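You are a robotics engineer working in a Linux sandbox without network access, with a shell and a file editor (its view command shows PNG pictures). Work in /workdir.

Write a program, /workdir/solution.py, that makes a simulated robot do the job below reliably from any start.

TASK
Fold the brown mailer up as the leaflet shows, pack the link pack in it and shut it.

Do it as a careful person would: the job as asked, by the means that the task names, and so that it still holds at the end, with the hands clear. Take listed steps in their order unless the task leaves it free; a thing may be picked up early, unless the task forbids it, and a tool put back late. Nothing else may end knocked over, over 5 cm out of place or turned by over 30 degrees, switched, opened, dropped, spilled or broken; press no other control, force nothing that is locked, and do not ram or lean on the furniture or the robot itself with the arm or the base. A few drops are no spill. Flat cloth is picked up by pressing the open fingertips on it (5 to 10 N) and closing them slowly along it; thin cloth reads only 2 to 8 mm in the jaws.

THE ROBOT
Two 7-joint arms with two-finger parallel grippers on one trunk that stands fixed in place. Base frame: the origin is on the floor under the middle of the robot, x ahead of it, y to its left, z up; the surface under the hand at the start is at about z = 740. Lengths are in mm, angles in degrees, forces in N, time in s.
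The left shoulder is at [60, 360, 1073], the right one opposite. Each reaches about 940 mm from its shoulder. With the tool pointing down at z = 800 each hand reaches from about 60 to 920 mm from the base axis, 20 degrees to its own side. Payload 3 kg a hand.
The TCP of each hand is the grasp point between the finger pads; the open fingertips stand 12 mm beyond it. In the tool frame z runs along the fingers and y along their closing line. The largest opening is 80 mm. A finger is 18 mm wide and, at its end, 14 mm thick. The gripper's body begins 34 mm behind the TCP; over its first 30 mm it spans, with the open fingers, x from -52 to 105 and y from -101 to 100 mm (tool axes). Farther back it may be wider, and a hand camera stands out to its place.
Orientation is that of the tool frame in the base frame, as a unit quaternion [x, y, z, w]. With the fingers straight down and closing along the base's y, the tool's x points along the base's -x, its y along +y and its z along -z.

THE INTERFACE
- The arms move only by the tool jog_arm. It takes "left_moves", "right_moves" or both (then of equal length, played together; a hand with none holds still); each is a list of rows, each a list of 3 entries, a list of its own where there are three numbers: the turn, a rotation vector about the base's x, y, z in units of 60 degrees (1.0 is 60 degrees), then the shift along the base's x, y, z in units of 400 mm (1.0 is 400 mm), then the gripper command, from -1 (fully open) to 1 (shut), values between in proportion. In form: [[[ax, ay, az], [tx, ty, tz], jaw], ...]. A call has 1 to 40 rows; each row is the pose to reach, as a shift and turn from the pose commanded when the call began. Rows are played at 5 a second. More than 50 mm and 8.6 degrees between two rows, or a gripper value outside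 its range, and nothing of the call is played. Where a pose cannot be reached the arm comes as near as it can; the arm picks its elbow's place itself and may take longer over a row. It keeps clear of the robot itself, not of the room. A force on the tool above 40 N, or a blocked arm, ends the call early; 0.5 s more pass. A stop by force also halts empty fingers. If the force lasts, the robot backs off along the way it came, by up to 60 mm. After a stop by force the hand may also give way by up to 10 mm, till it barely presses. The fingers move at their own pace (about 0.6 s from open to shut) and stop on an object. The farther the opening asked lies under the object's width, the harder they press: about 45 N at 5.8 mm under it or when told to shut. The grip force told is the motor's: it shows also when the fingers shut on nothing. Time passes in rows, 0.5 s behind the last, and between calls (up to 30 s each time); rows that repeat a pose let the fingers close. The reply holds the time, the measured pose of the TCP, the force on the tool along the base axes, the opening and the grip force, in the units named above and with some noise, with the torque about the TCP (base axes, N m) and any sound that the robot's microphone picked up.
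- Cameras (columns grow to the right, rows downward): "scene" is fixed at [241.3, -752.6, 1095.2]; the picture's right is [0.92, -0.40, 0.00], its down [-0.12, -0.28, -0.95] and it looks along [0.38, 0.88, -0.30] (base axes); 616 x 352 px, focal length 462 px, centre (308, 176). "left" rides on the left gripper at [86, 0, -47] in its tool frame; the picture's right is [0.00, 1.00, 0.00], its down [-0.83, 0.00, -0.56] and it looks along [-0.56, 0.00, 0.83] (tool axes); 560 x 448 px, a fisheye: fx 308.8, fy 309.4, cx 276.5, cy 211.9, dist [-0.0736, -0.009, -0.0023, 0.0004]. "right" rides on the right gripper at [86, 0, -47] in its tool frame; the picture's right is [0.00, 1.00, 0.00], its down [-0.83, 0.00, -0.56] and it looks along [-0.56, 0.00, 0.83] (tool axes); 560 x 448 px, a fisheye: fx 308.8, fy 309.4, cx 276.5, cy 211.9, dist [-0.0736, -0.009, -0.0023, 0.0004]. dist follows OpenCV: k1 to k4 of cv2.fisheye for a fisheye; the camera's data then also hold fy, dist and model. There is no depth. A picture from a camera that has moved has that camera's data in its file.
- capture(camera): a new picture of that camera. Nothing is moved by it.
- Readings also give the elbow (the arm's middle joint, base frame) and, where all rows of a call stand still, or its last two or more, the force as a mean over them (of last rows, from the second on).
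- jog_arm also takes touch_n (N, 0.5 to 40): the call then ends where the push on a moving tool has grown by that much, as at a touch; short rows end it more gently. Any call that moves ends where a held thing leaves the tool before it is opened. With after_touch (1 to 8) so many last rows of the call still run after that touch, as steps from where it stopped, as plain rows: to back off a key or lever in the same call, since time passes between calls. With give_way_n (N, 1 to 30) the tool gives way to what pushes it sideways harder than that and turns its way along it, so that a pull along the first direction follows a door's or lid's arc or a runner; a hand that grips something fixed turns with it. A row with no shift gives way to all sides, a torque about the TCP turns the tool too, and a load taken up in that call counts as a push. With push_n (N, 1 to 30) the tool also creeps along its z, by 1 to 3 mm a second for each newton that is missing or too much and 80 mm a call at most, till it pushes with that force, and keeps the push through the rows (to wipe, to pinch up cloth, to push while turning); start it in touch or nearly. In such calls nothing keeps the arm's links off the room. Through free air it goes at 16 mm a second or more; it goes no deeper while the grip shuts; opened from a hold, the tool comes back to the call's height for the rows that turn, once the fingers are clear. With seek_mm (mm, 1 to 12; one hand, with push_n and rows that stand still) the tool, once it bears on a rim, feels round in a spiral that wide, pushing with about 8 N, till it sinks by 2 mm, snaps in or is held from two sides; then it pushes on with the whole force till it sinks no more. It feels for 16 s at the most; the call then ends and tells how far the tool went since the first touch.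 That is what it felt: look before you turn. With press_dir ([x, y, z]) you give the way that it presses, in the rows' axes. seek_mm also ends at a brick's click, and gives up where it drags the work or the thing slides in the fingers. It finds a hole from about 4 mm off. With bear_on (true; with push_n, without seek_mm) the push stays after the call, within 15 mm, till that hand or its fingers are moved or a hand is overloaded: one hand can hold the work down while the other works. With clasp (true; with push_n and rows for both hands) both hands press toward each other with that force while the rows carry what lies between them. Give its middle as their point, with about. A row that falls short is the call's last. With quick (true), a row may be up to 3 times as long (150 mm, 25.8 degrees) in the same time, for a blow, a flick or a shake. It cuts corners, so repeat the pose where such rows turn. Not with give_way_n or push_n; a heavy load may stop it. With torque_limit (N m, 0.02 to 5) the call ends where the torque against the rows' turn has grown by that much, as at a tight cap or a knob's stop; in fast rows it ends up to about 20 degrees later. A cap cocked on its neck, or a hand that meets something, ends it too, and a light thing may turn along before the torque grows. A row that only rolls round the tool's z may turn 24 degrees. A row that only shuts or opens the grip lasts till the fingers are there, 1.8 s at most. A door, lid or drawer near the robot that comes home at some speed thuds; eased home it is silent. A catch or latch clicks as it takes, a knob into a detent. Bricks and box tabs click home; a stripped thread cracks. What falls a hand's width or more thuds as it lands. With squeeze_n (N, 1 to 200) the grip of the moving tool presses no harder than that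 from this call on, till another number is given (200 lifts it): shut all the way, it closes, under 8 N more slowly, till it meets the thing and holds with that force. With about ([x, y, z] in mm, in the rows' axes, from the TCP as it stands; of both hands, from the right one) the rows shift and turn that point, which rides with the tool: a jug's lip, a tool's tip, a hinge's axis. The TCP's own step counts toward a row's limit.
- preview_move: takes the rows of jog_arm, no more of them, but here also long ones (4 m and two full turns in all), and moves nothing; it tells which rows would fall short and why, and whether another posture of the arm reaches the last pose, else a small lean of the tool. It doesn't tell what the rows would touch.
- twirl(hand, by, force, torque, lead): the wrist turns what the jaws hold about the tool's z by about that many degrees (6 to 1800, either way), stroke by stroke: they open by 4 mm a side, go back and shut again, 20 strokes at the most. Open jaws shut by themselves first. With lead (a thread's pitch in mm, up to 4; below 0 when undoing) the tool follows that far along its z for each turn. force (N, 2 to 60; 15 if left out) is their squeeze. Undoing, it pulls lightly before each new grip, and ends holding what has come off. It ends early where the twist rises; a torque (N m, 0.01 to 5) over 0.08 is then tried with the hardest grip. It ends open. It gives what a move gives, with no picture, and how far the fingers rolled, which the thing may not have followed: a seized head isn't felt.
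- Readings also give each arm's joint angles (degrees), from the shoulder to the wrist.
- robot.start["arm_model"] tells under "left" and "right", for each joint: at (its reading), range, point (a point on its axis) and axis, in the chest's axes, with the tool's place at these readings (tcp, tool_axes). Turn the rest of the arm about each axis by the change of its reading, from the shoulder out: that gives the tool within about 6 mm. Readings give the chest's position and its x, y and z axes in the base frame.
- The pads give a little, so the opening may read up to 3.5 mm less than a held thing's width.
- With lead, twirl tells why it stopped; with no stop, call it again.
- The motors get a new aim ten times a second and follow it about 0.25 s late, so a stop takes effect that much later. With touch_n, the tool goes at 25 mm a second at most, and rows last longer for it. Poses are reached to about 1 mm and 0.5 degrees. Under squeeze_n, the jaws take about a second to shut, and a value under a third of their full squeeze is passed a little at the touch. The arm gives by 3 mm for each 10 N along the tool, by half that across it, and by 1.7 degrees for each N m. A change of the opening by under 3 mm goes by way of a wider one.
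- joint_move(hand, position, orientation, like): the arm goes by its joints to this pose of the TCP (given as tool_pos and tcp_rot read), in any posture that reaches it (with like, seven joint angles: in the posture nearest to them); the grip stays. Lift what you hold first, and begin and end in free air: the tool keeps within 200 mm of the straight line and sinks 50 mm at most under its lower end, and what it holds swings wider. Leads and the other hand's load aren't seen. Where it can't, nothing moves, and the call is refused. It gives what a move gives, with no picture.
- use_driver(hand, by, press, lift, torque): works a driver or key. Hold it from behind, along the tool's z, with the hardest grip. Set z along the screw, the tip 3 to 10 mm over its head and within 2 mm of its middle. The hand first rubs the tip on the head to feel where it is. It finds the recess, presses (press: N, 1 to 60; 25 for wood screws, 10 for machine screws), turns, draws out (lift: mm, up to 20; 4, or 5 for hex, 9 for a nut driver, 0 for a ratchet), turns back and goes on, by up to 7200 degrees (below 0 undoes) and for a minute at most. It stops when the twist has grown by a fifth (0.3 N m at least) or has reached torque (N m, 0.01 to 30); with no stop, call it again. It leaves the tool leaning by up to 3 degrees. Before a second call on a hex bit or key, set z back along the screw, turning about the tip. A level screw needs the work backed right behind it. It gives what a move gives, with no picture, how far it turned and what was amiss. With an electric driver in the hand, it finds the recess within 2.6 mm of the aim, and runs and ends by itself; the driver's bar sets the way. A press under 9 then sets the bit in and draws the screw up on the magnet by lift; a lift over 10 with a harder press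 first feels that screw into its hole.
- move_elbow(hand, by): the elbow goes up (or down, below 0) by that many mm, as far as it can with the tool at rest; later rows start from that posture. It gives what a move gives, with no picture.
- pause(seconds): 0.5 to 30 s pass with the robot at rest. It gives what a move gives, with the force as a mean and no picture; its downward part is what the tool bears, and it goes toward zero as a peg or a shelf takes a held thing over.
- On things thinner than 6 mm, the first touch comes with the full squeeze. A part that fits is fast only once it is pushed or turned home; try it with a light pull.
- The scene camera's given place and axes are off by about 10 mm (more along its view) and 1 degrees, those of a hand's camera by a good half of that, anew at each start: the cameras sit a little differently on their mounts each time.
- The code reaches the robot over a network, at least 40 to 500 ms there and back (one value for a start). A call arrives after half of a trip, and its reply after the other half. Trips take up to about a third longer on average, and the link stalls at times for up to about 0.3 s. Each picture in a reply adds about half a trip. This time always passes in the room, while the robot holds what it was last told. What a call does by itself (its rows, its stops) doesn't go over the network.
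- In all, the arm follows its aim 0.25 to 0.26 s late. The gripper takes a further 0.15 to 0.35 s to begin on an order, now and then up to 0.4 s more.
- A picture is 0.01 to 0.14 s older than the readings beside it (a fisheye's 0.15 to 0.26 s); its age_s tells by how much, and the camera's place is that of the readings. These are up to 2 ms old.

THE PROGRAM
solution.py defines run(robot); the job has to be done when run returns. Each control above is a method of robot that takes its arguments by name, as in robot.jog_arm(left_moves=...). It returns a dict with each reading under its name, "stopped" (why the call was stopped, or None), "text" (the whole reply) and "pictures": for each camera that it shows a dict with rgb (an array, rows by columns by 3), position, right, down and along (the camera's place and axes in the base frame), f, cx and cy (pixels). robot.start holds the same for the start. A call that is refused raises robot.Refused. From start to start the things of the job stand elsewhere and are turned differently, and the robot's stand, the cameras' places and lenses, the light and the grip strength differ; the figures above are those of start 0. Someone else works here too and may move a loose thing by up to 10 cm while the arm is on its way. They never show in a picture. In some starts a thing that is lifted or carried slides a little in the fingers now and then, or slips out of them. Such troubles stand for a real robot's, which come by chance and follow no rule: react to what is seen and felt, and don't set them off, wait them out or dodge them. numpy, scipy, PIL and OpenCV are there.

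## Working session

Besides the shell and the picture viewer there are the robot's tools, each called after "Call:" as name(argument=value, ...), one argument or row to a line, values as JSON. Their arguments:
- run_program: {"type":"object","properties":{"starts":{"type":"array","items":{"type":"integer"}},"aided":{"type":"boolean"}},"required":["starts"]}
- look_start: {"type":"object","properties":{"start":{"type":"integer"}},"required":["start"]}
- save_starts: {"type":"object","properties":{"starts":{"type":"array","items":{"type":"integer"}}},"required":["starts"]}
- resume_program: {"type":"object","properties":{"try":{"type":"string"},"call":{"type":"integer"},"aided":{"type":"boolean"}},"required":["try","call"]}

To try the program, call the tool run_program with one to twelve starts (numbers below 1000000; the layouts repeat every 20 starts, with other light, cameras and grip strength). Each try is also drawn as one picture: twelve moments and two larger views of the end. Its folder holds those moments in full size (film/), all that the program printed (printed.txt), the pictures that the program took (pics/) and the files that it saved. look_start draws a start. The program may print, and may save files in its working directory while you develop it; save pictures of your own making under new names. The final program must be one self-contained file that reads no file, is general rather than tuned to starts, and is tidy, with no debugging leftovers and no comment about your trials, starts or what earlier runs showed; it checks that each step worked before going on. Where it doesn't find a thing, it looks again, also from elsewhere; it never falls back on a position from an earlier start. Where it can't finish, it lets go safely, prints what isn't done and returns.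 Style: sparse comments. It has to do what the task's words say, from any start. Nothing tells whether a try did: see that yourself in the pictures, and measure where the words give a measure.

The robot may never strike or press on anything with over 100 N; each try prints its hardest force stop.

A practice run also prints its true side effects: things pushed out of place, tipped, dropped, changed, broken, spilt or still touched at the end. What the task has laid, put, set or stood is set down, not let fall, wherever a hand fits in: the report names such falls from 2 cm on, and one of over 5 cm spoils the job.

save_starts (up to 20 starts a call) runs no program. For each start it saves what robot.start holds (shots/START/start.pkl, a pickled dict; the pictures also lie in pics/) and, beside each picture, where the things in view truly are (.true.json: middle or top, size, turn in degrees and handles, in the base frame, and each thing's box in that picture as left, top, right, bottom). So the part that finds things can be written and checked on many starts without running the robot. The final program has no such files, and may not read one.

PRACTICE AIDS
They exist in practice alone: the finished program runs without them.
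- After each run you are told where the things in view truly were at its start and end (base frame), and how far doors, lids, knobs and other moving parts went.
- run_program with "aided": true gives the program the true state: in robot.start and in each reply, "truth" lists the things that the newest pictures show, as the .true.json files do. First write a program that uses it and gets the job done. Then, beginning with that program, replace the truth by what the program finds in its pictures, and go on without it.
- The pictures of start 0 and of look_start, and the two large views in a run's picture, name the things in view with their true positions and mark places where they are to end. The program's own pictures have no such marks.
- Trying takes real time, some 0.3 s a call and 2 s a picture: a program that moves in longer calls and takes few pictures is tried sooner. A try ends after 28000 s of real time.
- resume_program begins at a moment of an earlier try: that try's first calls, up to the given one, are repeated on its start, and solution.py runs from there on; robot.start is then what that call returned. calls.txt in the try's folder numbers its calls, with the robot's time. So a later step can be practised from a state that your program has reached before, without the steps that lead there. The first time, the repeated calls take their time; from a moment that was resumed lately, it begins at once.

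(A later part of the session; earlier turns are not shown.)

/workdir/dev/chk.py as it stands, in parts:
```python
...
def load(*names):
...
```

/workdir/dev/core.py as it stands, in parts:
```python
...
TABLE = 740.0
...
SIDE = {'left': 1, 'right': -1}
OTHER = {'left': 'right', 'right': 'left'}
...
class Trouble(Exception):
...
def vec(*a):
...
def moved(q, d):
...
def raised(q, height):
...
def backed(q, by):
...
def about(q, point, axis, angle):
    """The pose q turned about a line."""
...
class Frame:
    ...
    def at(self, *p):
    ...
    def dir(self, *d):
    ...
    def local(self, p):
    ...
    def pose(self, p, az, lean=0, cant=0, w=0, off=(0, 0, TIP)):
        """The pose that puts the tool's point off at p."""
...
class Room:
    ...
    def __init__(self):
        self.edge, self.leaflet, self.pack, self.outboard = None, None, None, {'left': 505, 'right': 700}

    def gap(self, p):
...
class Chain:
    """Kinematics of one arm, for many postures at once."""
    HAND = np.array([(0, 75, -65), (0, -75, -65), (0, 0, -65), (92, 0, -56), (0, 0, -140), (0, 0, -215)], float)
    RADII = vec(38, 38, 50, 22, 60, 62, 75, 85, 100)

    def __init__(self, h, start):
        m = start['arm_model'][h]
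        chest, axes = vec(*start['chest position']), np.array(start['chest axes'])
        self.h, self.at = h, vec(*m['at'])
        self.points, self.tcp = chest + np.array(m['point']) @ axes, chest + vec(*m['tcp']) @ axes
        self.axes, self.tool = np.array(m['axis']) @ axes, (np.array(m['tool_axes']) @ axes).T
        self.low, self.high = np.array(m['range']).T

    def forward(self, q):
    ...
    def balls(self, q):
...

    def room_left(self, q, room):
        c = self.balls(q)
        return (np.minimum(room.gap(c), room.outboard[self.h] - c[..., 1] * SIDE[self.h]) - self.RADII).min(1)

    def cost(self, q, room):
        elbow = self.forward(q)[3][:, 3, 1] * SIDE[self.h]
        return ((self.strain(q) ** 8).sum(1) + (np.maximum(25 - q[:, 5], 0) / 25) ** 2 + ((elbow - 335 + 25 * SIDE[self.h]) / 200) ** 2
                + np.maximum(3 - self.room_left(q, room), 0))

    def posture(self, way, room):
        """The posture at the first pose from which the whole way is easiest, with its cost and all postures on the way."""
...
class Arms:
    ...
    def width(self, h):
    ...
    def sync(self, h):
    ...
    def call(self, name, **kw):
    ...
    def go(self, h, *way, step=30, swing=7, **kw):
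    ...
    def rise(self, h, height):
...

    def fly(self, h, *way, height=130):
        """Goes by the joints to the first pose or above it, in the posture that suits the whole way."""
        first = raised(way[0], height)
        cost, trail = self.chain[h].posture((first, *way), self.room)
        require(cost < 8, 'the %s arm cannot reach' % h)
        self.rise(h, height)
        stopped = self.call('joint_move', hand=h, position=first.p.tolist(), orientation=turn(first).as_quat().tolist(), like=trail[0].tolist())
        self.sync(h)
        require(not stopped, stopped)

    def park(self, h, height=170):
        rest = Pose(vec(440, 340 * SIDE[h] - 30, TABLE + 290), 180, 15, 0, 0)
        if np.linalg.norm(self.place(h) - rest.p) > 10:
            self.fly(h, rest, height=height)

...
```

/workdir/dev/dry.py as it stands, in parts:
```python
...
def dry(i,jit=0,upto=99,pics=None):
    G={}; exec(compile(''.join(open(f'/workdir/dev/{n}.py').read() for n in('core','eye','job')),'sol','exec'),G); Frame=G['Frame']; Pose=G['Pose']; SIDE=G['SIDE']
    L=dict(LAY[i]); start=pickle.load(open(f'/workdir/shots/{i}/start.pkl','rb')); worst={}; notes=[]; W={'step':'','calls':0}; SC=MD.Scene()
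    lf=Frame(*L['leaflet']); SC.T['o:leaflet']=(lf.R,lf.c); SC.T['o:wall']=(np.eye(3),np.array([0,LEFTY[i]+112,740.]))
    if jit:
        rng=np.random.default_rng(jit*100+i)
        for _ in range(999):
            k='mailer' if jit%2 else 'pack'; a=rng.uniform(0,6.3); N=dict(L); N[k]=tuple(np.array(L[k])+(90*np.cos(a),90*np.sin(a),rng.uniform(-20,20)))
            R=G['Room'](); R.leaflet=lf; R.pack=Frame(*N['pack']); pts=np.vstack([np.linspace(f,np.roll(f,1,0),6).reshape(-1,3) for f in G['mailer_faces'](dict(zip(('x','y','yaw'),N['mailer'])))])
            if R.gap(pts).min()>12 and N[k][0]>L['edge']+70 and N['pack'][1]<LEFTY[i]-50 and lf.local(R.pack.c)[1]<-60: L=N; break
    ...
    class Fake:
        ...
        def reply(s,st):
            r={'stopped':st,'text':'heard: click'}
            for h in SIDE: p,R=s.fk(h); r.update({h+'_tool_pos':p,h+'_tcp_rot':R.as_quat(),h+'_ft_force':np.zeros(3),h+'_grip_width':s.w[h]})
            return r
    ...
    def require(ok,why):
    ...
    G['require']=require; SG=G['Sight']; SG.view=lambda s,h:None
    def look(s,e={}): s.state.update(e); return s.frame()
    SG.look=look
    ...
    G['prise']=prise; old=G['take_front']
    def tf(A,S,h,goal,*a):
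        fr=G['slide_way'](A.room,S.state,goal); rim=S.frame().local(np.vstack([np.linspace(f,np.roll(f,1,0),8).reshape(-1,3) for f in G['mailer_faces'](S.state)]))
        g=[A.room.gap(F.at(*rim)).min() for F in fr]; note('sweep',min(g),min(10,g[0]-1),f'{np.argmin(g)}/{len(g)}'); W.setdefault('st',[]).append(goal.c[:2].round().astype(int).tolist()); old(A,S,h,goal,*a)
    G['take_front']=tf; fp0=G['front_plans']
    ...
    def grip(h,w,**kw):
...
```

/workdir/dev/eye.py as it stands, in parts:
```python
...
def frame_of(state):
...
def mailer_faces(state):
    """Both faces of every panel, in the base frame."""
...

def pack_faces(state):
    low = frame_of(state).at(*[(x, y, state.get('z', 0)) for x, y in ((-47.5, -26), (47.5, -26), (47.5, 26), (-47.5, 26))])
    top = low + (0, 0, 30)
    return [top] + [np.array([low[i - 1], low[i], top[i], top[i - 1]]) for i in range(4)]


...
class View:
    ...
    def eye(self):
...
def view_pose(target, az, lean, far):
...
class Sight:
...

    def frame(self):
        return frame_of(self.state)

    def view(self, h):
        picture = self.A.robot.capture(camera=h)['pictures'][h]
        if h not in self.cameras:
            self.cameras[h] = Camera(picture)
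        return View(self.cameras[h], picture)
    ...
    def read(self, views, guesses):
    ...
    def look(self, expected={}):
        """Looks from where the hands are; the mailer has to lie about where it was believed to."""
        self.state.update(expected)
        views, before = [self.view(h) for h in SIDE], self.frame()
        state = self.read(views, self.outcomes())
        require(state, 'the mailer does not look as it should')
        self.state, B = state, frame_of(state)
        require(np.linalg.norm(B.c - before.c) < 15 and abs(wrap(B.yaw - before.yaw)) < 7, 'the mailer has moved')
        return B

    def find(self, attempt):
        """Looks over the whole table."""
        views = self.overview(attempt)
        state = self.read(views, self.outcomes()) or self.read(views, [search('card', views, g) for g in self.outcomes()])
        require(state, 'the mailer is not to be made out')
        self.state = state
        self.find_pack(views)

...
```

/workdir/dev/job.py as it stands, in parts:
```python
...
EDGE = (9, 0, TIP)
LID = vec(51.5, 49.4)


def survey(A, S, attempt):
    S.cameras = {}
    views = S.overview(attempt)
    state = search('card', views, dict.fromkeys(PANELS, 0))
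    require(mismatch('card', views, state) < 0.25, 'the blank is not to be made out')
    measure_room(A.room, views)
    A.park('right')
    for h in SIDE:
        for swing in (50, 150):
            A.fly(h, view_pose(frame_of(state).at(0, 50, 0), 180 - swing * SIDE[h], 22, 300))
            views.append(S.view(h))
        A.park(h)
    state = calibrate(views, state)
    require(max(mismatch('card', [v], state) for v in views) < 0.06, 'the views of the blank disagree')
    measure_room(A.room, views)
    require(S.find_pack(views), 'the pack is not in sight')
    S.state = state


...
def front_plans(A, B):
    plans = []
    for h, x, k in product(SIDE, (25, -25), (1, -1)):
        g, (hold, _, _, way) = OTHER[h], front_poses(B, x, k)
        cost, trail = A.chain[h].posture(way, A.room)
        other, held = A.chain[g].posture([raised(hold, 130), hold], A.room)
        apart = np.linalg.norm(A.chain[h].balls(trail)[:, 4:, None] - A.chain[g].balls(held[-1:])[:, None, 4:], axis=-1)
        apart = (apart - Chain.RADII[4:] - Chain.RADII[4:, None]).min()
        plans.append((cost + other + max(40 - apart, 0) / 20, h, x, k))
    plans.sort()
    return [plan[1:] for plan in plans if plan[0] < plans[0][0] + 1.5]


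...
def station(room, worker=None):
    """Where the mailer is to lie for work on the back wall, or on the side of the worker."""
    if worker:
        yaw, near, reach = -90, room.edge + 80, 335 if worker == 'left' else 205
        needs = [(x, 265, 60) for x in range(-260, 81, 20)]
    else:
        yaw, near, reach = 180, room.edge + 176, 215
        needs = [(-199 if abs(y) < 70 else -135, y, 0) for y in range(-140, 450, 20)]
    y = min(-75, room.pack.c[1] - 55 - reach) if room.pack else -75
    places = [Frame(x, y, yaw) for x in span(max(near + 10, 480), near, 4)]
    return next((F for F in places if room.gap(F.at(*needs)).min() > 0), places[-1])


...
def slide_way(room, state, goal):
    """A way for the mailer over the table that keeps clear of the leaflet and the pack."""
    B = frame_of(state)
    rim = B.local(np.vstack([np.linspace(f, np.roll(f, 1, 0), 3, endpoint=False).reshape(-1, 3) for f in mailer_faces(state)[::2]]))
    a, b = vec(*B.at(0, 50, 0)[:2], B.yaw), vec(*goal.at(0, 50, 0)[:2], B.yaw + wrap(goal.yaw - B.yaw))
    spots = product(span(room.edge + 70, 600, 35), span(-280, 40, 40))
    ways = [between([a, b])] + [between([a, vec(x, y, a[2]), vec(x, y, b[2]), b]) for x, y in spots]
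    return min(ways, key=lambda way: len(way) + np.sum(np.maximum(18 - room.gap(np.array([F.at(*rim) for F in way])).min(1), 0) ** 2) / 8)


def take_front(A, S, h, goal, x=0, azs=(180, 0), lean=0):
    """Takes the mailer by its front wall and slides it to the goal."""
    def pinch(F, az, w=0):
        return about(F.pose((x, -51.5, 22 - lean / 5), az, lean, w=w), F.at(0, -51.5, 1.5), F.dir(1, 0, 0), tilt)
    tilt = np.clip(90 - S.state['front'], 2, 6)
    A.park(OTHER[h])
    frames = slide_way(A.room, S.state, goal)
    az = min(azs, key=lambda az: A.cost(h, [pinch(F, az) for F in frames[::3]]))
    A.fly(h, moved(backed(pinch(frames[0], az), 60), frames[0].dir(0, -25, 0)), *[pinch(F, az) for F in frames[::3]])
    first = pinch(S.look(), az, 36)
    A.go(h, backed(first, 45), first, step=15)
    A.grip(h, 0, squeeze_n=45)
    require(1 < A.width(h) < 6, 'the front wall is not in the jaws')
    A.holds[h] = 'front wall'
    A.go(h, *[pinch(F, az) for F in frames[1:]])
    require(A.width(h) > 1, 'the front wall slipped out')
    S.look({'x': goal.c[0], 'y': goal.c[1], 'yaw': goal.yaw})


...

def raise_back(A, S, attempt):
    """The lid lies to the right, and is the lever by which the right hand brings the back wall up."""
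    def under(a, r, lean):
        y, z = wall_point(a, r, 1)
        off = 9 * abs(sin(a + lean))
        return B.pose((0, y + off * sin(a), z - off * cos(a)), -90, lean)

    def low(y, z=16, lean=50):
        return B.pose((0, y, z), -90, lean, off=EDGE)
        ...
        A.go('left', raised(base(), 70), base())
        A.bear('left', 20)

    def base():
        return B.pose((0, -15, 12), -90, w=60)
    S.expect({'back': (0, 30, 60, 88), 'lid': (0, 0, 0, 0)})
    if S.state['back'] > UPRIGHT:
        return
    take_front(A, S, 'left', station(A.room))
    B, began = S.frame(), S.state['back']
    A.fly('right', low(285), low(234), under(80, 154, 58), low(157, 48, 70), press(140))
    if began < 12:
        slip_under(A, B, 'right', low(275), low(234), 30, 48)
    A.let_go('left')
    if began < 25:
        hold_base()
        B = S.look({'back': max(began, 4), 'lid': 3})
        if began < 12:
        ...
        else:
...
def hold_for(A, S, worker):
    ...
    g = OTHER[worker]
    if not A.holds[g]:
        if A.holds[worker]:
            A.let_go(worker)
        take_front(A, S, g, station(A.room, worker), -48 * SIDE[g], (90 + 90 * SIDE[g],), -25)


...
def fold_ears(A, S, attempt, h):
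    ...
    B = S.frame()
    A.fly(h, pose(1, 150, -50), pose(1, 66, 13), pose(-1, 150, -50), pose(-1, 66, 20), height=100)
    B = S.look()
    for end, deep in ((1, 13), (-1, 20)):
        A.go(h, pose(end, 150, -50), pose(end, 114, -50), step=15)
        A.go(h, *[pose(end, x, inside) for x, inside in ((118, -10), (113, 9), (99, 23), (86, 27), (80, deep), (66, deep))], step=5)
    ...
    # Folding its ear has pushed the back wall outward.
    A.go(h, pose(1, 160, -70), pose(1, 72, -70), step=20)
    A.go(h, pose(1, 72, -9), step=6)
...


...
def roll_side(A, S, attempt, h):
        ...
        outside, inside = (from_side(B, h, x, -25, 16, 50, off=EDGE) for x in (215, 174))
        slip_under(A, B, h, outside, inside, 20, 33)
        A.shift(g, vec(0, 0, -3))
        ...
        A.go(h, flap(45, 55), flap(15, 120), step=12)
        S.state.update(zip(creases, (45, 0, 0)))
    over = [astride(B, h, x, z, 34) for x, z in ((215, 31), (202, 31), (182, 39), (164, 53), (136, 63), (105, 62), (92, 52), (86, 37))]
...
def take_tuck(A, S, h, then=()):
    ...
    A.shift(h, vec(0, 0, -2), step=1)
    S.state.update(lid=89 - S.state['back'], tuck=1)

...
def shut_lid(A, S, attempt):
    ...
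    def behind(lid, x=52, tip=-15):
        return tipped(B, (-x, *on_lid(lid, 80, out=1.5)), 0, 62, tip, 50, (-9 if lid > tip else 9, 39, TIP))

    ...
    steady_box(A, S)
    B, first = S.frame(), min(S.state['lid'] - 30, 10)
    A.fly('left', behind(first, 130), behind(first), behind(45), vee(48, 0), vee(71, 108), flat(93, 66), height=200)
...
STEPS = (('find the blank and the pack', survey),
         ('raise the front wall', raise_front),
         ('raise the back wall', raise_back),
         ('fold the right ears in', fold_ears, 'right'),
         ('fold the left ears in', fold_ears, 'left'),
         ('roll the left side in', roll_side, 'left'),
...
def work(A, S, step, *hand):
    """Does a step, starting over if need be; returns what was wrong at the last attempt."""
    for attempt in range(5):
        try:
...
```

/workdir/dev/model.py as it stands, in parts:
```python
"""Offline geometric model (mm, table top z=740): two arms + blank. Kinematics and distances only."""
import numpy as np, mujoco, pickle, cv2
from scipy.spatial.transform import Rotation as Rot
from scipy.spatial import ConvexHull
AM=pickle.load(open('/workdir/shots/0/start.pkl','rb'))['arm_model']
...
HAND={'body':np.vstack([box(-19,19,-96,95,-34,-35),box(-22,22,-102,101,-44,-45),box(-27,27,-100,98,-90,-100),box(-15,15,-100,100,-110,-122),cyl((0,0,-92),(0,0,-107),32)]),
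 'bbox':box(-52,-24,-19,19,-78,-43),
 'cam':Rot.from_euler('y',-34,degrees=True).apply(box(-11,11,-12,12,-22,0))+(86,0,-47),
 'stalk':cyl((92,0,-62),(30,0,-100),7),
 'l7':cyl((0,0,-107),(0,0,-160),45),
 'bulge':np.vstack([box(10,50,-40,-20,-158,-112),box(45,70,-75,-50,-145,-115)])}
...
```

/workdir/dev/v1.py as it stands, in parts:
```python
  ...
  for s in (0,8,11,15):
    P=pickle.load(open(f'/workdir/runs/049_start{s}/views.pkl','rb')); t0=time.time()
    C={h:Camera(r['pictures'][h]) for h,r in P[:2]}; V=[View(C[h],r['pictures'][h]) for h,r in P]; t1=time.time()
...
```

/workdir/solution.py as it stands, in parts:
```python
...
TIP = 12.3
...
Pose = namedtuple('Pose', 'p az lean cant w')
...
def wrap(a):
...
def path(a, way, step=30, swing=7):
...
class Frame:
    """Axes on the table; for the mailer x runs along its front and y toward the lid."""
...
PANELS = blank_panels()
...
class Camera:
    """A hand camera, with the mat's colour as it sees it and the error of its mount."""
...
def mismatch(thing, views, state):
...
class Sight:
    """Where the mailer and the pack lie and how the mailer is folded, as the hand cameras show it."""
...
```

View /workdir/start0/pics/000_scene.png

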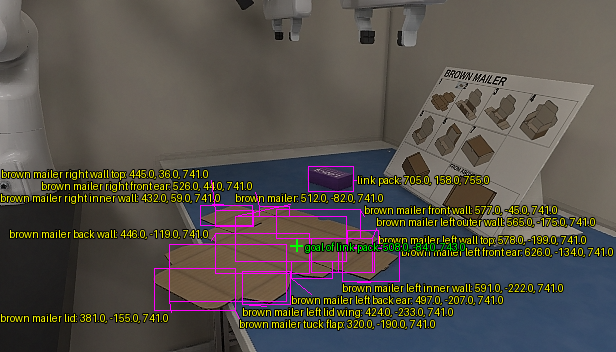

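```bash
cd /workdir && python3 - <<'E'
import re
c=open('dev/core.py').read()
c=c.replace("import numpy as np\nfrom scipy.spatial.transform","import numpy as np\nfrom scipy.spatial import cKDTree\nfrom scipy.spatial.transform")
c=c.replace("""        self.edge, self.leaflet, self.pack, self.outboard = None, None, None, {'left': 505, 'right': 700}
""","""        self.edge = self.leaflet = self.pack = self.mailer = None
        self.outboard = {'left': 505, 'right': 700}
""")
c=c.replace("""    HAND = np.array([(0, 75, -65), (0, -75, -65), (0, 0, -65), (92, 0, -56), (0, 0, -140), (0, 0, -215)], float)
    RADII = vec(38, 38, 50, 22, 60, 62, 75, 85, 100)
""","""    HAND = np.array([(0, 0, -10), (0, 75, -65), (0, -75, -65), (0, 0, -65), (92, 0, -56), (0, 0, -140), (0, 0, -215)], float)
    RADII = vec(25, 38, 38, 50, 22, 60, 62, 75, 85, 100)
""")
c=c.replace("""    def room_left(self, q, room):
        c = self.balls(q)
        return (np.minimum""","""    def room_left(self, c, room):
        return (np.minimum""")
c=c.replace("np.maximum(3 - self.room_left(q, room), 0))","np.maximum(3 - self.room_left(self.balls(q), room), 0))")
old=c[c.index("    def fly(self"):c.index("    def park(self")]
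new='''    def joints(self, h):
        return vec(*self.r[h + '_joint angles'])

    def routes(self, h, goal):
        """Ways through joint space to the goal, each with one stop at most; the clearest come first."""
        arm, q = self.chain[h], self.joints(h)
        rng = np.random.default_rng(0)
        stops = q + rng.uniform(0.2, 0.8, (240, 1)) * (goal - q) + rng.normal(0, 1, (240, 7)) * rng.uniform(2, 22, (240, 1))
        stops = np.clip([(q + goal) / 2, *stops], arm.low + 12, arm.high - 12)
        stops[0] = (q + goal) / 2
        legs = np.stack([np.linspace(q, stops, 12), np.linspace(stops, goal, 12)]).transpose(2, 0, 1, 3)
        c = arm.balls(legs.reshape(-1, 7))
        other = self.chain[OTHER[h]].balls(self.joints(OTHER[h])[None])[0]
        gaps = [np.linalg.norm(c[:, :, None] - other, axis=-1) - arm.RADII, c[..., 2:] - TABLE - 35]
        if self.room.mailer is not None:
            gaps.append(cKDTree(self.room.mailer).query(c)[0][..., None] - 15)
        gap = np.minimum((np.concatenate(gaps, 2).min(2) - arm.RADII).min(1), arm.room_left(c, self.room) + 15)
        tcp = c[:, 0].reshape(-1, 2, 12, 3)
        ends = tcp[:, :, :1], tcp[:, :, -1:]
        bow = np.linalg.norm(tcp - np.linspace(*ends, 12)[:, :, :, 0].transpose(1, 2, 0, 3), axis=-1)
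        sag = np.minimum(*ends)[..., 2] - tcp[..., 2]
        faults = np.maximum([35 - gap.reshape(bow.shape), bow - 170, sag - 35], 0) ** 2
        costs = faults.sum((0, 2, 3)) / 20 + np.linalg.norm(np.diff(legs, axis=2), axis=-1).sum((1, 2))
        costs[0] -= 15
        return [[stops[i], goal] if i else [goal] for i in np.argsort(costs)[:4]]

    def fly(self, h, *way, height=130):
        """Goes by the joints to the first pose or above it, in the posture that suits the whole way."""
        cost, trail = self.chain[h].posture((raised(way[0], height), *way), self.room)
        require(cost < 8, 'the %s arm cannot reach' % h)
        self.rise(h, height)
        for route in self.routes(h, trail[0]):
            try:
                for q in route:
                    p, R = self.chain[h].forward(q[None])[:2]
                    stopped = self.call('joint_move', hand=h, position=p[0].tolist(), orientation=Rot.from_matrix(R[0]).as_quat().tolist(), like=q.tolist())
                    self.sync(h)
                    if stopped:
                        break
            except Trouble:
                continue
            return require(not stopped, stopped)
        raise Trouble('the %s arm finds no way' % h)

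'''
c=c.replace(old,new)
open('dev/core.py','w').write(c)

e=open('dev/eye.py').read()
e=e.replace('''def pack_faces(state):''','''def mailer_points(state):
    faces = mailer_faces(state)[::2]
    return np.vstack([np.linspace(f, np.roll(f, 1, 0), 3, endpoint=False).reshape(-1, 3) for f in faces] + [f.mean(0) for f in faces])


def pack_faces(state):''')
e=e.replace('''    def frame(self):
        return frame_of(self.state)
''','''    def frame(self):
        return frame_of(self.state)

    def note(self, changes):
        self.state = {**(self.state or {}), **changes}
        self.A.room.mailer = mailer_points(self.state)
''')
e=e.replace("        self.state.update(expected)\n","        self.note(expected)\n")
e=e.replace("        self.state, B = state, frame_of(state)\n","        self.note(state)\n        B = self.frame()\n")
e=e.replace("        self.state = state\n        self.find_pack","        self.note(state)\n        self.find_pack")
open('dev/eye.py','w').write(e)

j=open('dev/job.py').read()
j=j.replace("    S.state = state\n","    S.note(state)\n")
j=j.replace("S.state.update(zip(creases, (45, 0, 0)))","S.note(dict(zip(creases, (45, 0, 0))))")
j=j.replace("S.state.update(lid=89 - S.state['back'], tuck=1)","S.note({'lid': 89 - S.state['back'], 'tuck': 1})")
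j=j.replace("""    rim = B.local(np.vstack([np.linspace(f, np.roll(f, 1, 0), 3, endpoint=False).reshape(-1, 3) for f in mailer_faces(state)[::2]]))
""","""    rim = B.local(mailer_points(state))
""")
j=j.replace("""    A.park('right')
    for h in SIDE:
        for swing in (50, 150):
            A.fly(h, view_pose(frame_of(state).at(0, 50, 0), 180 - swing * SIDE[h], 22, 300))
""","""    A.park('right')
    middle = np.minimum(frame_of(state).at(0, 50, 0), (540, 1e3, 1e3))
    for h in SIDE:
        for swing in (50, 150):
            A.fly(h, view_pose(middle, 180 - swing * SIDE[h], 22, 300))
""")
j=j.replace("[:, 4:, None] - A.chain[g].balls(held[-1:])[:, None, 4:]","[:, 5:, None] - A.chain[g].balls(held[-1:])[:, None, 5:]").replace("Chain.RADII[4:] - Chain.RADII[4:, None]","Chain.RADII[5:] - Chain.RADII[5:, None]")
j=j.replace("needs = [(x, 265, 60) for x in range(-260, 81, 20)]","needs = [(x, 232, 30) for x in range(-270, 271, 20)]")
old=j[j.index("def take_front("):j.index("def raise_back(")]
new='''def tilted(q, B, tilt, height):
    """The pose in which a hand that holds the front wall has the mailer lifted off the table."""
    return moved(about(q, B.at(0, -51.5, 0), B.dir(1, 0, 0), tilt), vec(0, 0, height))


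def take_front(A, S, h, goal, x=0, azs=(180, 0), lean=0, lift=(0, 0)):
    """Takes the mailer by its front wall and slides it to the goal."""
    def pinch(F, az, w=0):
        return about(F.pose((x, -51.5, 22 + lean / 5), az, lean, w=w), F.at(0, -51.5, 1.5), F.dir(1, 0, 0), tilt)

    def way(az):
        last = pinch(goal, az)
        return [*[pinch(F, az) for F in frames[:-1:3]], last, tilted(last, goal, *lift), last, raised(last, 170)]
    tilt = np.clip(90 - S.state['front'], 2, 6)
    A.park(OTHER[h])
    frames = slide_way(A.room, S.state, goal)
    az = min(azs, key=lambda az: A.cost(h, way(az)))
    A.fly(h, moved(backed(pinch(frames[0], az), 60), frames[0].dir(0, -25, 0)), *way(az))
    first = pinch(S.look(), az, 36)
    A.go(h, backed(first, 45), first, step=15)
    A.grip(h, 0, squeeze_n=45)
    require(1 < A.width(h) < 6, 'the front wall is not in the jaws')
    A.holds[h] = 'front wall'
    A.go(h, *[pinch(F, az) for F in frames[1:]])
    require(A.width(h) > 1, 'the front wall slipped out')
    S.look({'x': goal.c[0], 'y': goal.c[1], 'yaw': goal.yaw})


def slip_under(A, B, h, outside, inside, lift):
    """The other hand lifts the mailer by its front wall and lays it down on this hand's fingertips."""
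    g = OTHER[h]
    low = A.cmd[g]
    A.go(h, outside)
    A.go(g, tilted(low, B, *lift), step=5, swing=3)
    A.go(h, inside, step=10)
    A.go(g, low, step=5, swing=3)
    require(A.width(g) > 1, 'the front wall slipped out')


'''
j=j.replace(old,new)
j=j.replace("LID = vec(51.5, 49.4)\n","LID = vec(51.5, 49.4)\nLIFT_FOR_LID, LIFT_FOR_SIDE = (30, 48), (20, 33)\n")
j=j.replace("take_front(A, S, 'left', station(A.room))","take_front(A, S, 'left', station(A.room), lift=LIFT_FOR_LID)")
j=j.replace("low(275), low(234), 30, 48)","low(275), low(234), LIFT_FOR_LID)").replace("outside, inside, 20, 33)","outside, inside, LIFT_FOR_SIDE)")
j=j.replace("-48 * SIDE[g], (90 + 90 * SIDE[g],), -25)","-48 * SIDE[g], (90 - 90 * SIDE[g],), 28, LIFT_FOR_SIDE)")
j=j.replace("pose(1, 160, -70), pose(1, 72, -70)","pose(1, 160, -45), pose(1, 72, -45)")
j=j.replace("pose(1, 150, -50), pose(1, 66, 13), pose(-1, 150, -50)","pose(1, 150, -40), pose(1, 66, 13), pose(-1, 150, -40)").replace("pose(end, 150, -50), pose(end, 114, -50)","pose(end, 150, -40), pose(end, 114, -40)")
open('dev/job.py','w').write(j)

d=open('dev/dry.py').read()
d=d.replace("h+'_grip_width':s.w[h]}","h+'_grip_width':s.w[h],h+'_joint angles':s.q[h]}")
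d=d.replace("def look(s,e={}): s.state.update(e)","def look(s,e={}): s.note(e)")
d=d.replace("def tf(A,S,h,goal,*a):","def tf(A,S,h,goal,*a,**k):").replace("old(A,S,h,goal,*a)","old(A,S,h,goal,*a,**k)")
open('dev/dry.py','w').write(d)
E
time python3 dev/dry.py 16 0 4 1 > /tmp/dry.txt; cat /tmp/dry.txt; sed -n 86,150p dev/model.py
```

```text
== 16 (('left', -25, -1), 2) [[480, -86], [480, -76], [480, -206], [480, -76]] calls 258 
   survey | LR -13.6 @fly survey:19 L:body-R:body
   raise_front | LR 9.3 @overbend:82 L:body-R:cam
== 0 (('left', -25, -1), 5) [[554, -112], [448, -102], [480, -232], [448, -102]] calls 254 
   raise_front | LR 9.3 @overbend:82 L:body-R:cam
== 4 (('right', 25, 1), 2) [[456, -75], [412, -75], [420, -130], [412, -75]] calls 256 ['the left arm cannot reach shut_lid:510']
   shut_lid | o:leaflet -17.4 @shut_lid:512 L:body
== 1 (('left', 25, -1), 2) [[559, -75], [480, -75], [480, -162], [480, -75]] calls 256 ['the left arm cannot reach survey:19']
   raise_front | LR 9.6 @overbend:82 L:body-R:cam

def exact(A,B):
    from scipy.optimize import nnls
    c=A.mean(0); X=np.c_[(A-c).T,-(B-c).T]; W=1e4
    E=np.zeros((2,X.shape[1])); E[0,:len(A)]=W; E[1,len(A):]=W
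    x=nnls(np.vstack([X,E]),np.r_[0,0,0,W,W],maxiter=2000)[0]
    return float(np.linalg.norm(X@x))
class Scene:
    def __init__(s): s.T={'t:table':(np.eye(3),np.zeros(3))}
    def card(s,ang,c=(470,0),yaw=90,R=None,z=741.5):
        for n,v in card_T(expand(ang),Rot.from_euler('z',yaw,degrees=True).as_matrix() if R is None else R,np.array([c[0],c[1],z])).items(): s.T['c:'+n]=v
    def pack(s,p,R): s.T['c:pack']=(R.as_matrix(),np.array(p,float))
    def hand(s,h,p,R,w,q=None):
        k=h[0].upper()+':'; R=R.as_matrix()
        for n in HAND: s.T[k+n]=(R,p)
        s.T[k+'f+']=(R,p+R[:,1]*w/2); s.T[k+'f-']=(R,p-R[:,1]*w/2)
        for n in LS[h]: s.T.pop(k+n,None)
        if q is not None:
            T=fk(h,q)[4]
            for n,(i,v) in LS[h].items(): s.T[k+n]=T[i]
    def dists(s,A,B,lim=20):
        for n,(R,t) in s.T.items():
            i=IDX[n]; D.mocap_pos[i]=t/1000; mujoco.mju_mat2Quat(D.mocap_quat[i],np.ascontiguousarray(R).ravel())
        mujoco.mj_kinematics(M,D); out=[]
        for a in s.T:
            if a.startswith(A):
                for b in s.T:
                    if b.startswith(B):
                        i,j=IDX[a],IDX[b]
                        if np.linalg.norm(D.geom_xpos[i]-D.geom_xpos[j])>M.geom_rbound[i]+M.geom_rbound[j]+lim/1000: continue
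                        d=mujoco.mj_geomDistance(M,D,i,j,lim/1000,None)*1000
                        if abs(d)<1e-6: d=exact(SH[a]@s.T[a][0].T+s.T[a][1],SH[b]@s.T[b][0].T+s.T[b][1])
                        if d<lim-1e-6: out.append((round(d,1),a,b))
        return sorted(out)
    def draw(s,az,el,c=(470,0,800),scale=1.3,W=480,H=400,text=''):
        a,e=np.radians([az,el]); v=np.array([np.cos(a)*np.cos(e),np.sin(a)*np.cos(e),np.sin(e)]); r=np.array([-np.sin(a),np.cos(a),0]); u=np.cross(v,r)
        im=np.full((H,W,3),235,np.uint8); Z=np.full((H,W),-1e9); ID=np.zeros((H,W),int); L=v*0.7+u*0.6+r*0.35
        for n,(R,t) in s.T.items():
            P=SH[n]@R.T+t-c; S=np.c_[W/2+P@r*scale,H/2-P@u*scale,P@v]; hull=FACES[n]
            col=np.array({'c':(90,160,210),'t':(170,120,80),'o':(230,230,230),'L':(190,235,190),'R':(200,200,250)}[n[0]] if n!='c:pack' else (170,50,130),float)*(0.5 if n[2:] in('cam','bbox','stalk') else 0.75 if n[2:] in('f+','f-') else 1)
            for f,eq in zip(hull.simplices,hull.equations):
                nn=R@eq[:3]
                if nn@v<1e-3: continue
                q=S[f]; x0,y0=np.maximum(q[:,:2].min(0).astype(int),0); x1,y1=np.minimum(q[:,:2].max(0).astype(int)+2,(W,H))
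                if x0>=x1 or y0>=y1: continue
                m=np.zeros((y1-y0,x1-x0),np.uint8); cv2.fillConvexPoly(m,np.round((q[:,:2]-(x0,y0))*16).astype(np.int32),1,8,4)
                X,Y=np.meshgrid(np.arange(x0,x1),np.arange(y0,y1)); z=np.clip(q[0,2]-((X-q[0,0])*(nn@r)-(Y-q[0,1])*(nn@u))/scale/(nn@v),q[:,2].min(),q[:,2].max())
                k=(m>0)&(z>Z[y0:y1,x0:x1]); Z[y0:y1,x0:x1][k]=z[k]; im[y0:y1,x0:x1][k]=col*(0.55+0.45*np.clip(nn@L,0,1)); ID[y0:y1,x0:x1][k]=IDX[n]+1
        e=(ID!=np.roll(ID,1,0))|(ID!=np.roll(ID,1,1)); im[e]//=2
        cv2.putText(im,text,(3,13),0,.45,(0,0,200),1); return im
def grid(ims,cols,path='/workdir/dev/t.png'):
    ims=list(ims)
    while len(ims)%cols: ims.append(ims[0]*0)
    cv2.imwrite(path,np.vstack([np.hstack(ims[i:i+cols]) for i in range(0,len(ims),cols)]))
def from_hist(r,ang=None):
    S=Scene(); T={t['name'].replace('brown mailer ',''):t for t in r.get('truth',[])}; ang={} if ang is None else ang
    ang.update({k:v['now'] for k,v in T.items() if 'now' in v})
    if 'brown mailer' in T:
        m=T['brown mailer']; R=None
        if m['tilt']>1:
            K=[k for k in T if k in PAN and 'pivot' in T[k]]; C=card_T(ang,t0=np.zeros(3))
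            A=np.array([C[k][0]@np.array([*PAN[k][2],0.]) for k in K]); Bv=np.array([T[k]['axis'] for k in K]); R=Rot.align_vectors(Bv,A)[0].as_matrix()
        S.card(ang,m['centre'],m['yaw'],R,max(741.5,m['centre'][2]))
    if 'link pack' in T: S.pack(T['link pack']['centre'],Rot.from_euler('z',T['link pack']['yaw'],degrees=True))
    for h in AM: S.hand(h,np.array(r[h+'_tool_pos']),Rot.from_quat(r[h+'_tcp_rot']),r[h+'_grip_width'],r[h+'_joint angles'])
    return S
real	0m44.368s
user	1m16.910s
sys	0m7.276s
```

```bash
cd /workdir && sed -n 8,26p dev/job.py && python3 - <<'E'
import pickle
L=pickle.load(open('dev/layouts.pkl','rb'))
for i in range(20): print(i,{k:(tuple(round(x) for x in v) if hasattr(v,'__len__') else round(v)) for k,v in L[i].items()})
E
```

```text
def survey(A, S, attempt):
    S.cameras = {}
    views = S.overview(attempt)
    state = search('card', views, dict.fromkeys(PANELS, 0))
    require(mismatch('card', views, state) < 0.25, 'the blank is not to be made out')
    measure_room(A.room, views)
    A.park('right')
    middle = np.minimum(frame_of(state).at(0, 50, 0), (540, 1e3, 1e3))
    for h in SIDE:
        for swing in (50, 150):
            A.fly(h, view_pose(middle, 180 - swing * SIDE[h], 22, 300))
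            views.append(S.view(h))
        A.park(h)
    state = calibrate(views, state)
    require(max(mismatch('card', [v], state) for v in views) < 0.06, 'the views of the blank disagree')
    measure_room(A.room, views)
    require(S.find_pack(views), 'the pack is not in sight')
    S.note(state)
0 {'edge': 378, 'leaflet': (849, -47, -96), 'mailer': (512, -82, 119), 'pack': (705, 158, 112)}
1 {'edge': 383, 'leaflet': (799, -160, -91), 'mailer': (491, -103, -124), 'pack': (579, 228, 115)}
2 {'edge': 275, 'leaflet': (710, 47, -86), 'mailer': (409, 27, -142), 'pack': (502, 256, 55)}
3 {'edge': 270, 'leaflet': (708, -20, -90), 'mailer': (502, 66, -177), 'pack': (399, 254, -56)}
4 {'edge': 278, 'leaflet': (654, 0, -81), 'mailer': (422, -69, -118), 'pack': (486, 260, -82)}
5 {'edge': 314, 'leaflet': (756, 30, -90), 'mailer': (530, -34, -170), 'pack': (593, 280, -172)}
6 {'edge': 312, 'leaflet': (754, -147, -71), 'mailer': (472, -36, -135), 'pack': (579, 200, -85)}
7 {'edge': 322, 'leaflet': (785, 139, -84), 'mailer': (560, 83, -148), 'pack': (510, 269, 15)}
8 {'edge': 230, 'leaflet': (665, 22, -105), 'mailer': (411, -36, 32), 'pack': (449, 352, -164)}
9 {'edge': 269, 'leaflet': (696, -151, -99), 'mailer': (422, -45, 169), 'pack': (577, 206, -28)}
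10 {'edge': 212, 'leaflet': (679, 137, -101), 'mailer': (456, 94, 178), 'pack': (365, 436, -133)}
11 {'edge': 224, 'leaflet': (690, -47, -86), 'mailer': (415, -59, -107), 'pack': (398, 171, 110)}
12 {'edge': 381, 'leaflet': (774, -160, -90), 'mailer': (515, -56, 48), 'pack': (620, 176, -64)}
13 {'edge': 313, 'leaflet': (752, -80, -105), 'mailer': (512, -30, -72), 'pack': (412, 262, -37)}
14 {'edge': 283, 'leaflet': (665, 50, -80), 'mailer': (414, -41, 9), 'pack': (501, 265, 70)}
15 {'edge': 379, 'leaflet': (807, -150, -98), 'mailer': (607, -3, 154), 'pack': (518, 335, 89)}
16 {'edge': 272, 'leaflet': (737, -43, -96), 'mailer': (464, -106, -148), 'pack': (446, 184, -1)}
17 {'edge': 376, 'leaflet': (828, -54, -97), 'mailer': (598, -18, -131), 'pack': (580, 340, -104)}
18 {'edge': 327, 'leaflet': (762, 100, -82), 'mailer': (521, -39, 167), 'pack': (502, 355, -78)}
19 {'edge': 266, 'leaflet': (726, -42, -99), 'mailer': (479, 0, 94), 'pack': (473, 294, -28)}
```

```bash
cd /workdir && python3 - <<'E'
j=open('dev/job.py').read()
j=j.replace("np.minimum(frame_of(state).at(0, 50, 0), (540, 1e3, 1e3))","np.clip(frame_of(state).at(0, 50, 0), (0, -40, 0), (520, 40, TABLE))")
j=j.replace("0, 62, tip, 50, (-9 if lid > tip else 9, 39, TIP))","0, 62, tip, 0, (-9 if lid > tip else 9, 14, TIP))")
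j=j.replace("min(S.state['lid'] - 30, 10)","min(S.state['lid'] + S.state['back'] - 106, 10)")
open('dev/job.py','w').write(j)
E
cat > dev/dbg.py <<'E'


import pickle, sys, base64, time
RESUME = None
LOG = open('log.txt', 'w'); HIST = []; TRUTH = {}; LOOKS = []; SNAPS = {}; OFF = [0]
NJ = survey.__code__.co_firstlineno - JOBLINE
NM = {'front wall': 'front', 'back wall': 'back', 'tuck flap': 'tuck', 'lid': 'lid'}
for _h in SIDE: NM.update({_h + ' outer wall': _h + ' outer', _h + ' wall top': _h + ' top', _h + ' inner wall': _h + ' inner', _h + ' lid wing': _h + ' wing', _h + ' back ear': _h + ' back ear', _h + ' front ear': _h + ' front ear'})
def short(k): return ''.join(w[0] for w in k.split()) if ' ' in k else k[0].upper()
def log(*a):
    LOG.write(' '.join(str(np.round(x, 1).tolist()).replace(' ', '') if isinstance(x, np.ndarray) else (f'{x:.1f}' if isinstance(x, float) else str(x)) for x in a) + '\n'); LOG.flush()
def where():
    f = sys._getframe(); out = []
    while f:
        if NJ < f.f_lineno < NJ + JOBLEN and f.f_code.co_filename == where.__code__.co_filename and f.f_code.co_name not in ('work', 'run'): out.append(f'{f.f_code.co_name}:{f.f_lineno - NJ}')
        f = f.f_back
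    return '<'.join(out[:2])
def true_state():
    t = {NM[k]: v['now'] for k, v in TRUTH.items() if k in NM and 'now' in v}; m = TRUTH.get('brown mailer')
    return {**t, 'x': m['centre'][0], 'y': m['centre'][1], 'yaw': m['yaw']} if m else t
def brief(s): return ' '.join(f'{short(k)}{s[k]:.0f}' for k in PANELS if abs(s.get(k, 0)) > 1.4)
def now(): return len(HIST) - 1 + OFF[0]
class Spy:
    def __init__(s, robot):
        s.robot = robot; s.Refused = robot.Refused; s.start = {**(RESUME['start'] if RESUME else {}), **robot.start}; s.S = None; s.keep(s.start, 'start', {})
    def keep(s, r, tag, kw):
        HIST.append({**(HIST[-1] if HIST else {}), **{k: v for k, v in r.items() if k not in ('pictures', 'text')}, 'tag': tag, 'kw': kw})
        for t in r.get('truth') or []: TRUTH[t['name'].replace('brown mailer ', '')] = t
    def __getattr__(s, name):
        def f(**kw):
            try: r = getattr(s.robot, name)(**kw)
            except s.Refused as e:
                log('! REFUSED', now(), where(), str(e)[:200]); s.keep({}, 'refused', kw); raise
            s.keep(r, name, kw)
            if name != 'capture':
                h = kw.get('hand') or ('left' if 'left_moves' in kw else 'right'); B = s.S.frame() if s.S and s.S.state else Frame(0, 0, 0)
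                tip = vec(*r[h + '_tool_pos']) + Rot.from_quat(r[h + '_tcp_rot']).apply((0, 0, TIP)); m = TRUTH.get('brown mailer', {})
                log(' ', now(), name[1], where(), h[0].upper(), B.local(tip), 'F', (vec(*r[h + '_ft_force']) @ B.R).round().astype(int), 'w', r[h + '_grip_width'], '|', brief(true_state()), m.get('centre', ''), m.get('yaw', ''), *re.findall('heard:.*', r['text']))
            if r.get('stopped') and 'as was asked' not in r['stopped']: log('! STOP', now(), where(), r['stopped'][:150])
            return r
        return f
_read, _require, _view, _find_pack = Sight.read, require, Sight.view, Sight.find_pack
def require(ok, why):
    if not ok: log('! TROUBLE', now(), where(), why)
    _require(ok, why)
def cams(S): return {h: dict(c.__dict__) for h, c in S.cameras.items()}
def read(S, views, guesses):
    t0 = time.process_time(); fits = S.FITS; S.FITS = 9; st = _read(S, views, guesses); S.FITS = fits; t = true_state(); m = mismatch('card', views, st)
    LOOKS.append(dict(n=now(), at=where(), pics=[(h, v.picture) for v in views for h, c in S.cameras.items() if c is v.camera], cams=cams(S), state=S.state, options=S.options, guesses=guesses, truth=t, got=st, hands={k: v for k, v in HIST[-1].items() if 'tool_pos' in k or 'tcp_rot' in k or 'width' in k}))
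    if t: log('# look', now(), where(), f'm={m:.3f}', 'd', vec(st['x'] - t['x'], st['y'] - t['y'], wrap(st['yaw'] - t['yaw'])), ' '.join(f'{short(k)}{st[k]:.0f}/{t.get(k, 0):.0f}' for k in PANELS if k in S.options or abs(st[k] - t.get(k, 0)) > 4), f'{time.process_time() - t0:.1f}s')
    else: log('# look', now(), where(), f'm={m:.3f}', vec(st['x'], st['y'], st['yaw']), brief(st))
    return st if m < fits else None
def find_pack(S, views):
    P = _find_pack(S, views); t = TRUTH.get('link pack', {})
    LOOKS.append(dict(n=now(), at='pack ' + where(), pics=[(h, v.picture) for v in views for h, c in S.cameras.items() if c is v.camera], cams=cams(S), state=S.state, truth=t))
    log('# pack', now(), where(), P and vec(*P.c[:2], P.yaw), t.get('centre', ''), t.get('yaw', ''))
    return P
Sight.read, Sight.find_pack = read, find_pack
_work, _run = work, run
def work(A, S, step, *hand):
    i = [s[1:] for s in STEPS].index((step, *hand)); A.robot.S = S; R = A.room; fr = lambda F: F and (F.c[0], F.c[1], F.yaw)
    if RESUME and i < RESUME['i']: return
    if RESUME and i == RESUME['i']:
        Z = RESUME; OFF[0] = Z['n']; R.edge, R.outboard = Z['edge'], Z['outboard']; R.leaflet, R.pack = (f and Frame(*f) for f in (Z['leaflet'], Z['pack']))
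        for h, d in Z['cams'].items(): S.cameras[h] = Camera.__new__(Camera); S.cameras[h].__dict__.update(d)
        A.holds = Z['holds']; A.cmd = {h: Pose(*q) for h, q in Z['cmd'].items()}; S.note(Z['state']); S.options = Z['options']
    if i > UPTO: raise SystemExit
    SNAPS[i] = dict(i=i, n=now(), start={k: A.robot.start[k] for k in ('arm_model', 'chest position', 'chest axes')}, edge=R.edge, outboard=dict(R.outboard), leaflet=fr(R.leaflet), pack=fr(R.pack), cams=cams(S), holds=dict(A.holds), cmd={h: tuple(q) for h, q in A.cmd.items()}, state=S.state, options=S.options)
    log('==', i, STEPS[i][0], 'call', now(), 't', A.r.get('time'), brief(true_state()))
    why = _work(A, S, step, *hand)
    if why: log('! GAVE UP', why)
    return why
def run(robot):
    try: _run(Spy(robot))
    except SystemExit: pass
    finally:
        log('== end', now(), HIST[-1].get('time'), brief(true_state()))
        for n, o in (('hist', HIST), ('looks', LOOKS), ('snaps', SNAPS)): pickle.dump(o, open(n + '.pkl', 'wb'))
E
cat > mkd <<'E'
#!/usr/bin/env python3
# mkd [RUN STEP] : debug build; with RUN STEP resumes at that step. env UPTO, TRIES, EXTRA(file)
import sys,os,glob,pickle,base64
src=[open(f'/workdir/dev/{n}.py').read() for n in('core','eye','job','dbg')]; J=src[2].split('\n')
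src[2]=src[2].replace('for attempt in range(5)','for attempt in range(%s)'%os.environ.get('TRIES',5))
d=src[3].replace('JOBLINE',str([l.startswith('def survey') for l in J].index(True)+1)).replace('JOBLEN',str(len(J))).replace('UPTO',os.environ.get('UPTO','99'))
if len(sys.argv)>1:
    run=glob.glob('/workdir/runs/'+sys.argv[1]+'*')[0]; Z=pickle.load(open(run+'/snaps.pkl','rb'))[int(sys.argv[2])]
    d=d.replace('RESUME = None','RESUME = pickle.loads(base64.b64decode(%r))'%base64.b64encode(pickle.dumps(Z))); print(os.path.basename(run),'call',Z['n'])
if os.environ.get('EXTRA'): d+=open(os.environ['EXTRA']).read()
open('/workdir/solution.py','w').write(''.join(src[:3])+d); compile(open('/workdir/solution.py').read(),'s','exec')
E
chmod +x mkd; cat lq lg; ls runs | tail -5; head -5 runs/048*/calls.txt; (time python3 dev/dry.py 16 4 1 8 10 14 17 15) > /tmp/dry.txt 2>&1; cat /tmp/dry.txt
```

```text
#!/bin/bash
# lq [from-regex]: compact log of the last run
./lg | sed -E 's/err \[[^]]*\] //g; s/([lr][fb]e|[lr]iw|[lr]ow|[lr]wt)=(8[5-9]|9[0-4]) //g; s/(\] F \[[^]]*\] w [0-9.]+) [lr] \[.*w [0-9.]+ \|/\1 |/; s/\.0([],])/\1/g; s/, /,/g' | grep -v '^   N' | sed -n "/${1:-.}/,\$p" | cut -c1-200
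#!/bin/sh
for d in $(ls -d /workdir/runs/*|tail -${1:-1}); do [ -n "$1" ] && echo "== $(basename $d)"; cut -c1-260 $d/log.txt | grep -E "${2:-.}"; done
048_start16
049_start0
049_start11
049_start15
049_start8
1 0.2 s capture
2 0.5 s preview_move
3 4.5 s jog_arm
4 8.2 s jog_arm
5 9.4 s jog_arm
== 16 (('left', -25, -1), 2) [[480, -86], [480, -76], [480, -206], [480, -76]] calls 255 
   raise_front | LR 9.3 @overbend:82 L:body-R:cam
== 4 (('right', 25, 1), 2) [[456, -75], [412, -75], [420, -130], [412, -75]] calls 254 
== 1 (('left', 25, -1), 2) [[559, -75], [480, -75], [480, -162], [480, -75]] calls 254 
   raise_front | LR 9.6 @overbend:82 L:body-R:cam
== 8 (('right', -25, -1), 4) [[423, -75], [398, -75], [398, -75], [398, -75]] calls 254 
   raise_front | LR 9.3 @overbend:82 L:cam-R:body
   roll_side l | short -3.6 @roll_side:346
== 10 (('left', -25, 1), 4) [[441, -75], [429, -75], [429, -75], [429, -75]] calls 258 
   survey | LR 9.9 @fly survey:11 L:body-R:l5
   roll_side l | short -1.5 @roll_side:346
   pack_in | L j4 2.6 @pack_in:477
== 14 (('right', 25, -1), 4) [[476, -75], [428, -75], [436, -125], [428, -75]] calls 254 
   raise_front | LR 9.6 @overbend:82 L:cam-R:body
== 17 (('left', -25, -1), 2) [[552, -75], [480, -75], [480, -75], [480, -75]] calls 250 
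   raise_front | LR 9.3 @overbend:82 L:body-R:cam
== 15 (('left', 25, -1), 4) [[555, -75], [480, -75], [480, -75], [480, -75]] calls 251 
   raise_front | LR 9.6 @overbend:82 L:body-R:cam


real	1m25.494s
user	2m33.729s
sys	0m9.728s
```

```bash
cd /workdir && TRIES=1 ./mkd
```

```text
(no output)
```

Call:
run_program(
  starts=[16],
  aided=true,
)

```text
start 16: the program ran to its end; ended at 425 s after 207 calls; force stops 0; side effects: none; picture: runs/050_start16/film.png
truly, at the start (base frame, mm): brown mailer middle [464.0, -106.0, 741.0], turned -148.0 degrees; link pack middle [446.0, 184.0, 755.0], turned -1.0 degrees; brown mailer inside top [466.0, -109.0, 743.0], turned -148.0 degrees; brown mailer right lid wing middle [468.0, -281.0, 741.0], turned to 0.0 degrees (shut 90.0, open 0.0); brown mailer tuck flap middle [580.0, -293.0, 741.0], turned to -0.0 degrees (shut 90.0, open 0.0); brown mailer lid middle [543.0, -233.0, 741.0], turned to -0.0 degrees (shut 90.0, open 0.0); brown mailer right back ear middle [416.0, -222.0, 741.0], turned to 0.0 degrees (shut 90.0, open 0.0); brown mailer back wall middle [504.0, -170.0, 741.0], turned to -0.0 degrees (shut 90.0, open 0.0); brown mailer left lid wing middle [619.0, -187.0, 741.0], turned to 0.0 degrees (shut 90.0, open 0.0); brown mailer right outer wall middle [373.0, -162.0, 741.0], turned to -0.0 degrees (shut 90.0, open 0.0); brown mailer right wall top middle [350.0, -177.0, 741.0], turned to -0.0 degrees (shut 90.0, open 0.0); brown mailer left back ear middle [590.0, -115.0, 741.0], turned to 0.0 degrees (shut 90.0, open 0.0); brown mailer right inner wall middle [327.0, -191.0, 741.0], turned to 0.0 degrees (shut 90.0, open 0.0); brown mailer left front ear middle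 [512.0, 11.0, 741.0], turned to -0.0 degrees (shut 90.0, open 0.0); brown mailer left outer wall middle [556.0, -49.0, 741.0], turned to -0.0 degrees (shut 90.0, open 0.0); brown mailer right front ear middle [339.0, -96.0, 741.0], turned to -0.0 degrees (shut 90.0, open 0.0)
truly, at the end (base frame, mm): brown mailer middle [483.0, -209.0, 741.0], turned -90.0 degrees; link pack middle [446.0, 184.0, 755.0], turned -1.0 degrees; brown mailer inside top [487.0, -209.0, 743.0], turned -90.0 degrees; brown mailer right lid wing middle [541.0, -298.0, 840.0], turned to -0.1 degrees (shut 90.0, open 0.0); brown mailer tuck flap middle [546.0, -209.0, 909.0], turned to 1.0 degrees (shut 90.0, open 0.0); brown mailer lid middle [541.0, -209.0, 839.0], turned to -0.6 degrees (shut 90.0, open 0.0); brown mailer right front ear middle [453.0, -289.0, 765.0], turned to 90.3 degrees (shut 90.0, open 0.0); brown mailer right back ear middle [514.0, -287.0, 765.0], turned to 94.7 degrees (shut 90.0, open 0.0); brown mailer right inner wall middle [484.0, -371.0, 742.0], turned to 0.2 degrees (shut 90.0, open 0.0); brown mailer right wall top middle [484.0, -344.0, 742.0], turned to -0.3 degrees (shut 90.0, open 0.0); brown mailer right outer wall middle [483.0, -317.0, 742.0], turned to 0.3 degrees (shut 90.0, open 0.0); brown mailer front wall middle [430.0, -210.0, 765.0], turned to 87.8 degrees (shut 90.0, open 0.0); brown mailer back wall middle [536.0, -209.0, 766.0], turned to 86.4 degrees (shut 90.0, open 0.0); brown mailer left lid wing middle [540.0, -120.0, 840.0], turned to 0.1 degrees (shut 90.0, open 0.0); brown mailer left wall top middle [482.0, -129.0, 789.0], turned to 90.7 degrees (shut 90.0, open 0.0); brown mailer left inner wall middle [482.0, -133.0, 766.0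], turned to 88.5 degrees (shut 90.0, open 0.0)
truly, parts that move: brown mailer right lid wing turns from 90 (shut) to 0 (open) degrees: 0 at the start, -0.2 to 0.1 on the way, -0.1 at the end; brown mailer tuck flap turns from 90 (shut) to 0 (open) degrees: -0 at the start, -0 to 3 on the way, 1 at the end; brown mailer lid turns from 90 (shut) to 0 (open) degrees: -0 at the start, -0.8 to 10.2 on the way, -0.6 at the end; brown mailer right back ear turns from 90 (shut) to 0 (open) degrees: 0 at the start, -43.5 to 172 on the way, 94.7 at the end; brown mailer back wall turns from 90 (shut) to 0 (open) degrees: -0 at the start, -0 to 152.9 on the way, 86.4 at the end; brown mailer left lid wing turns from 90 (shut) to 0 (open) degrees: 0 at the start, 0 to 0.1 on the way, 0.1 at the end; brown mailer right outer wall turns from 90 (shut) to 0 (open) degrees: -0 at the start, -0 to 0.6 on the way, 0.3 at the end; brown mailer right wall top turns from 90 (shut) to 0 (open) degrees: -0 at the start, -0.4 to -0 on the way, -0.3 at the end
Not done: roll the left side in, roll the right side in, fold the left wing, fold the right wing, crease the tuck flap and open the lid, put the pack in, shut the lid. Reason: the left arm fell short.
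```

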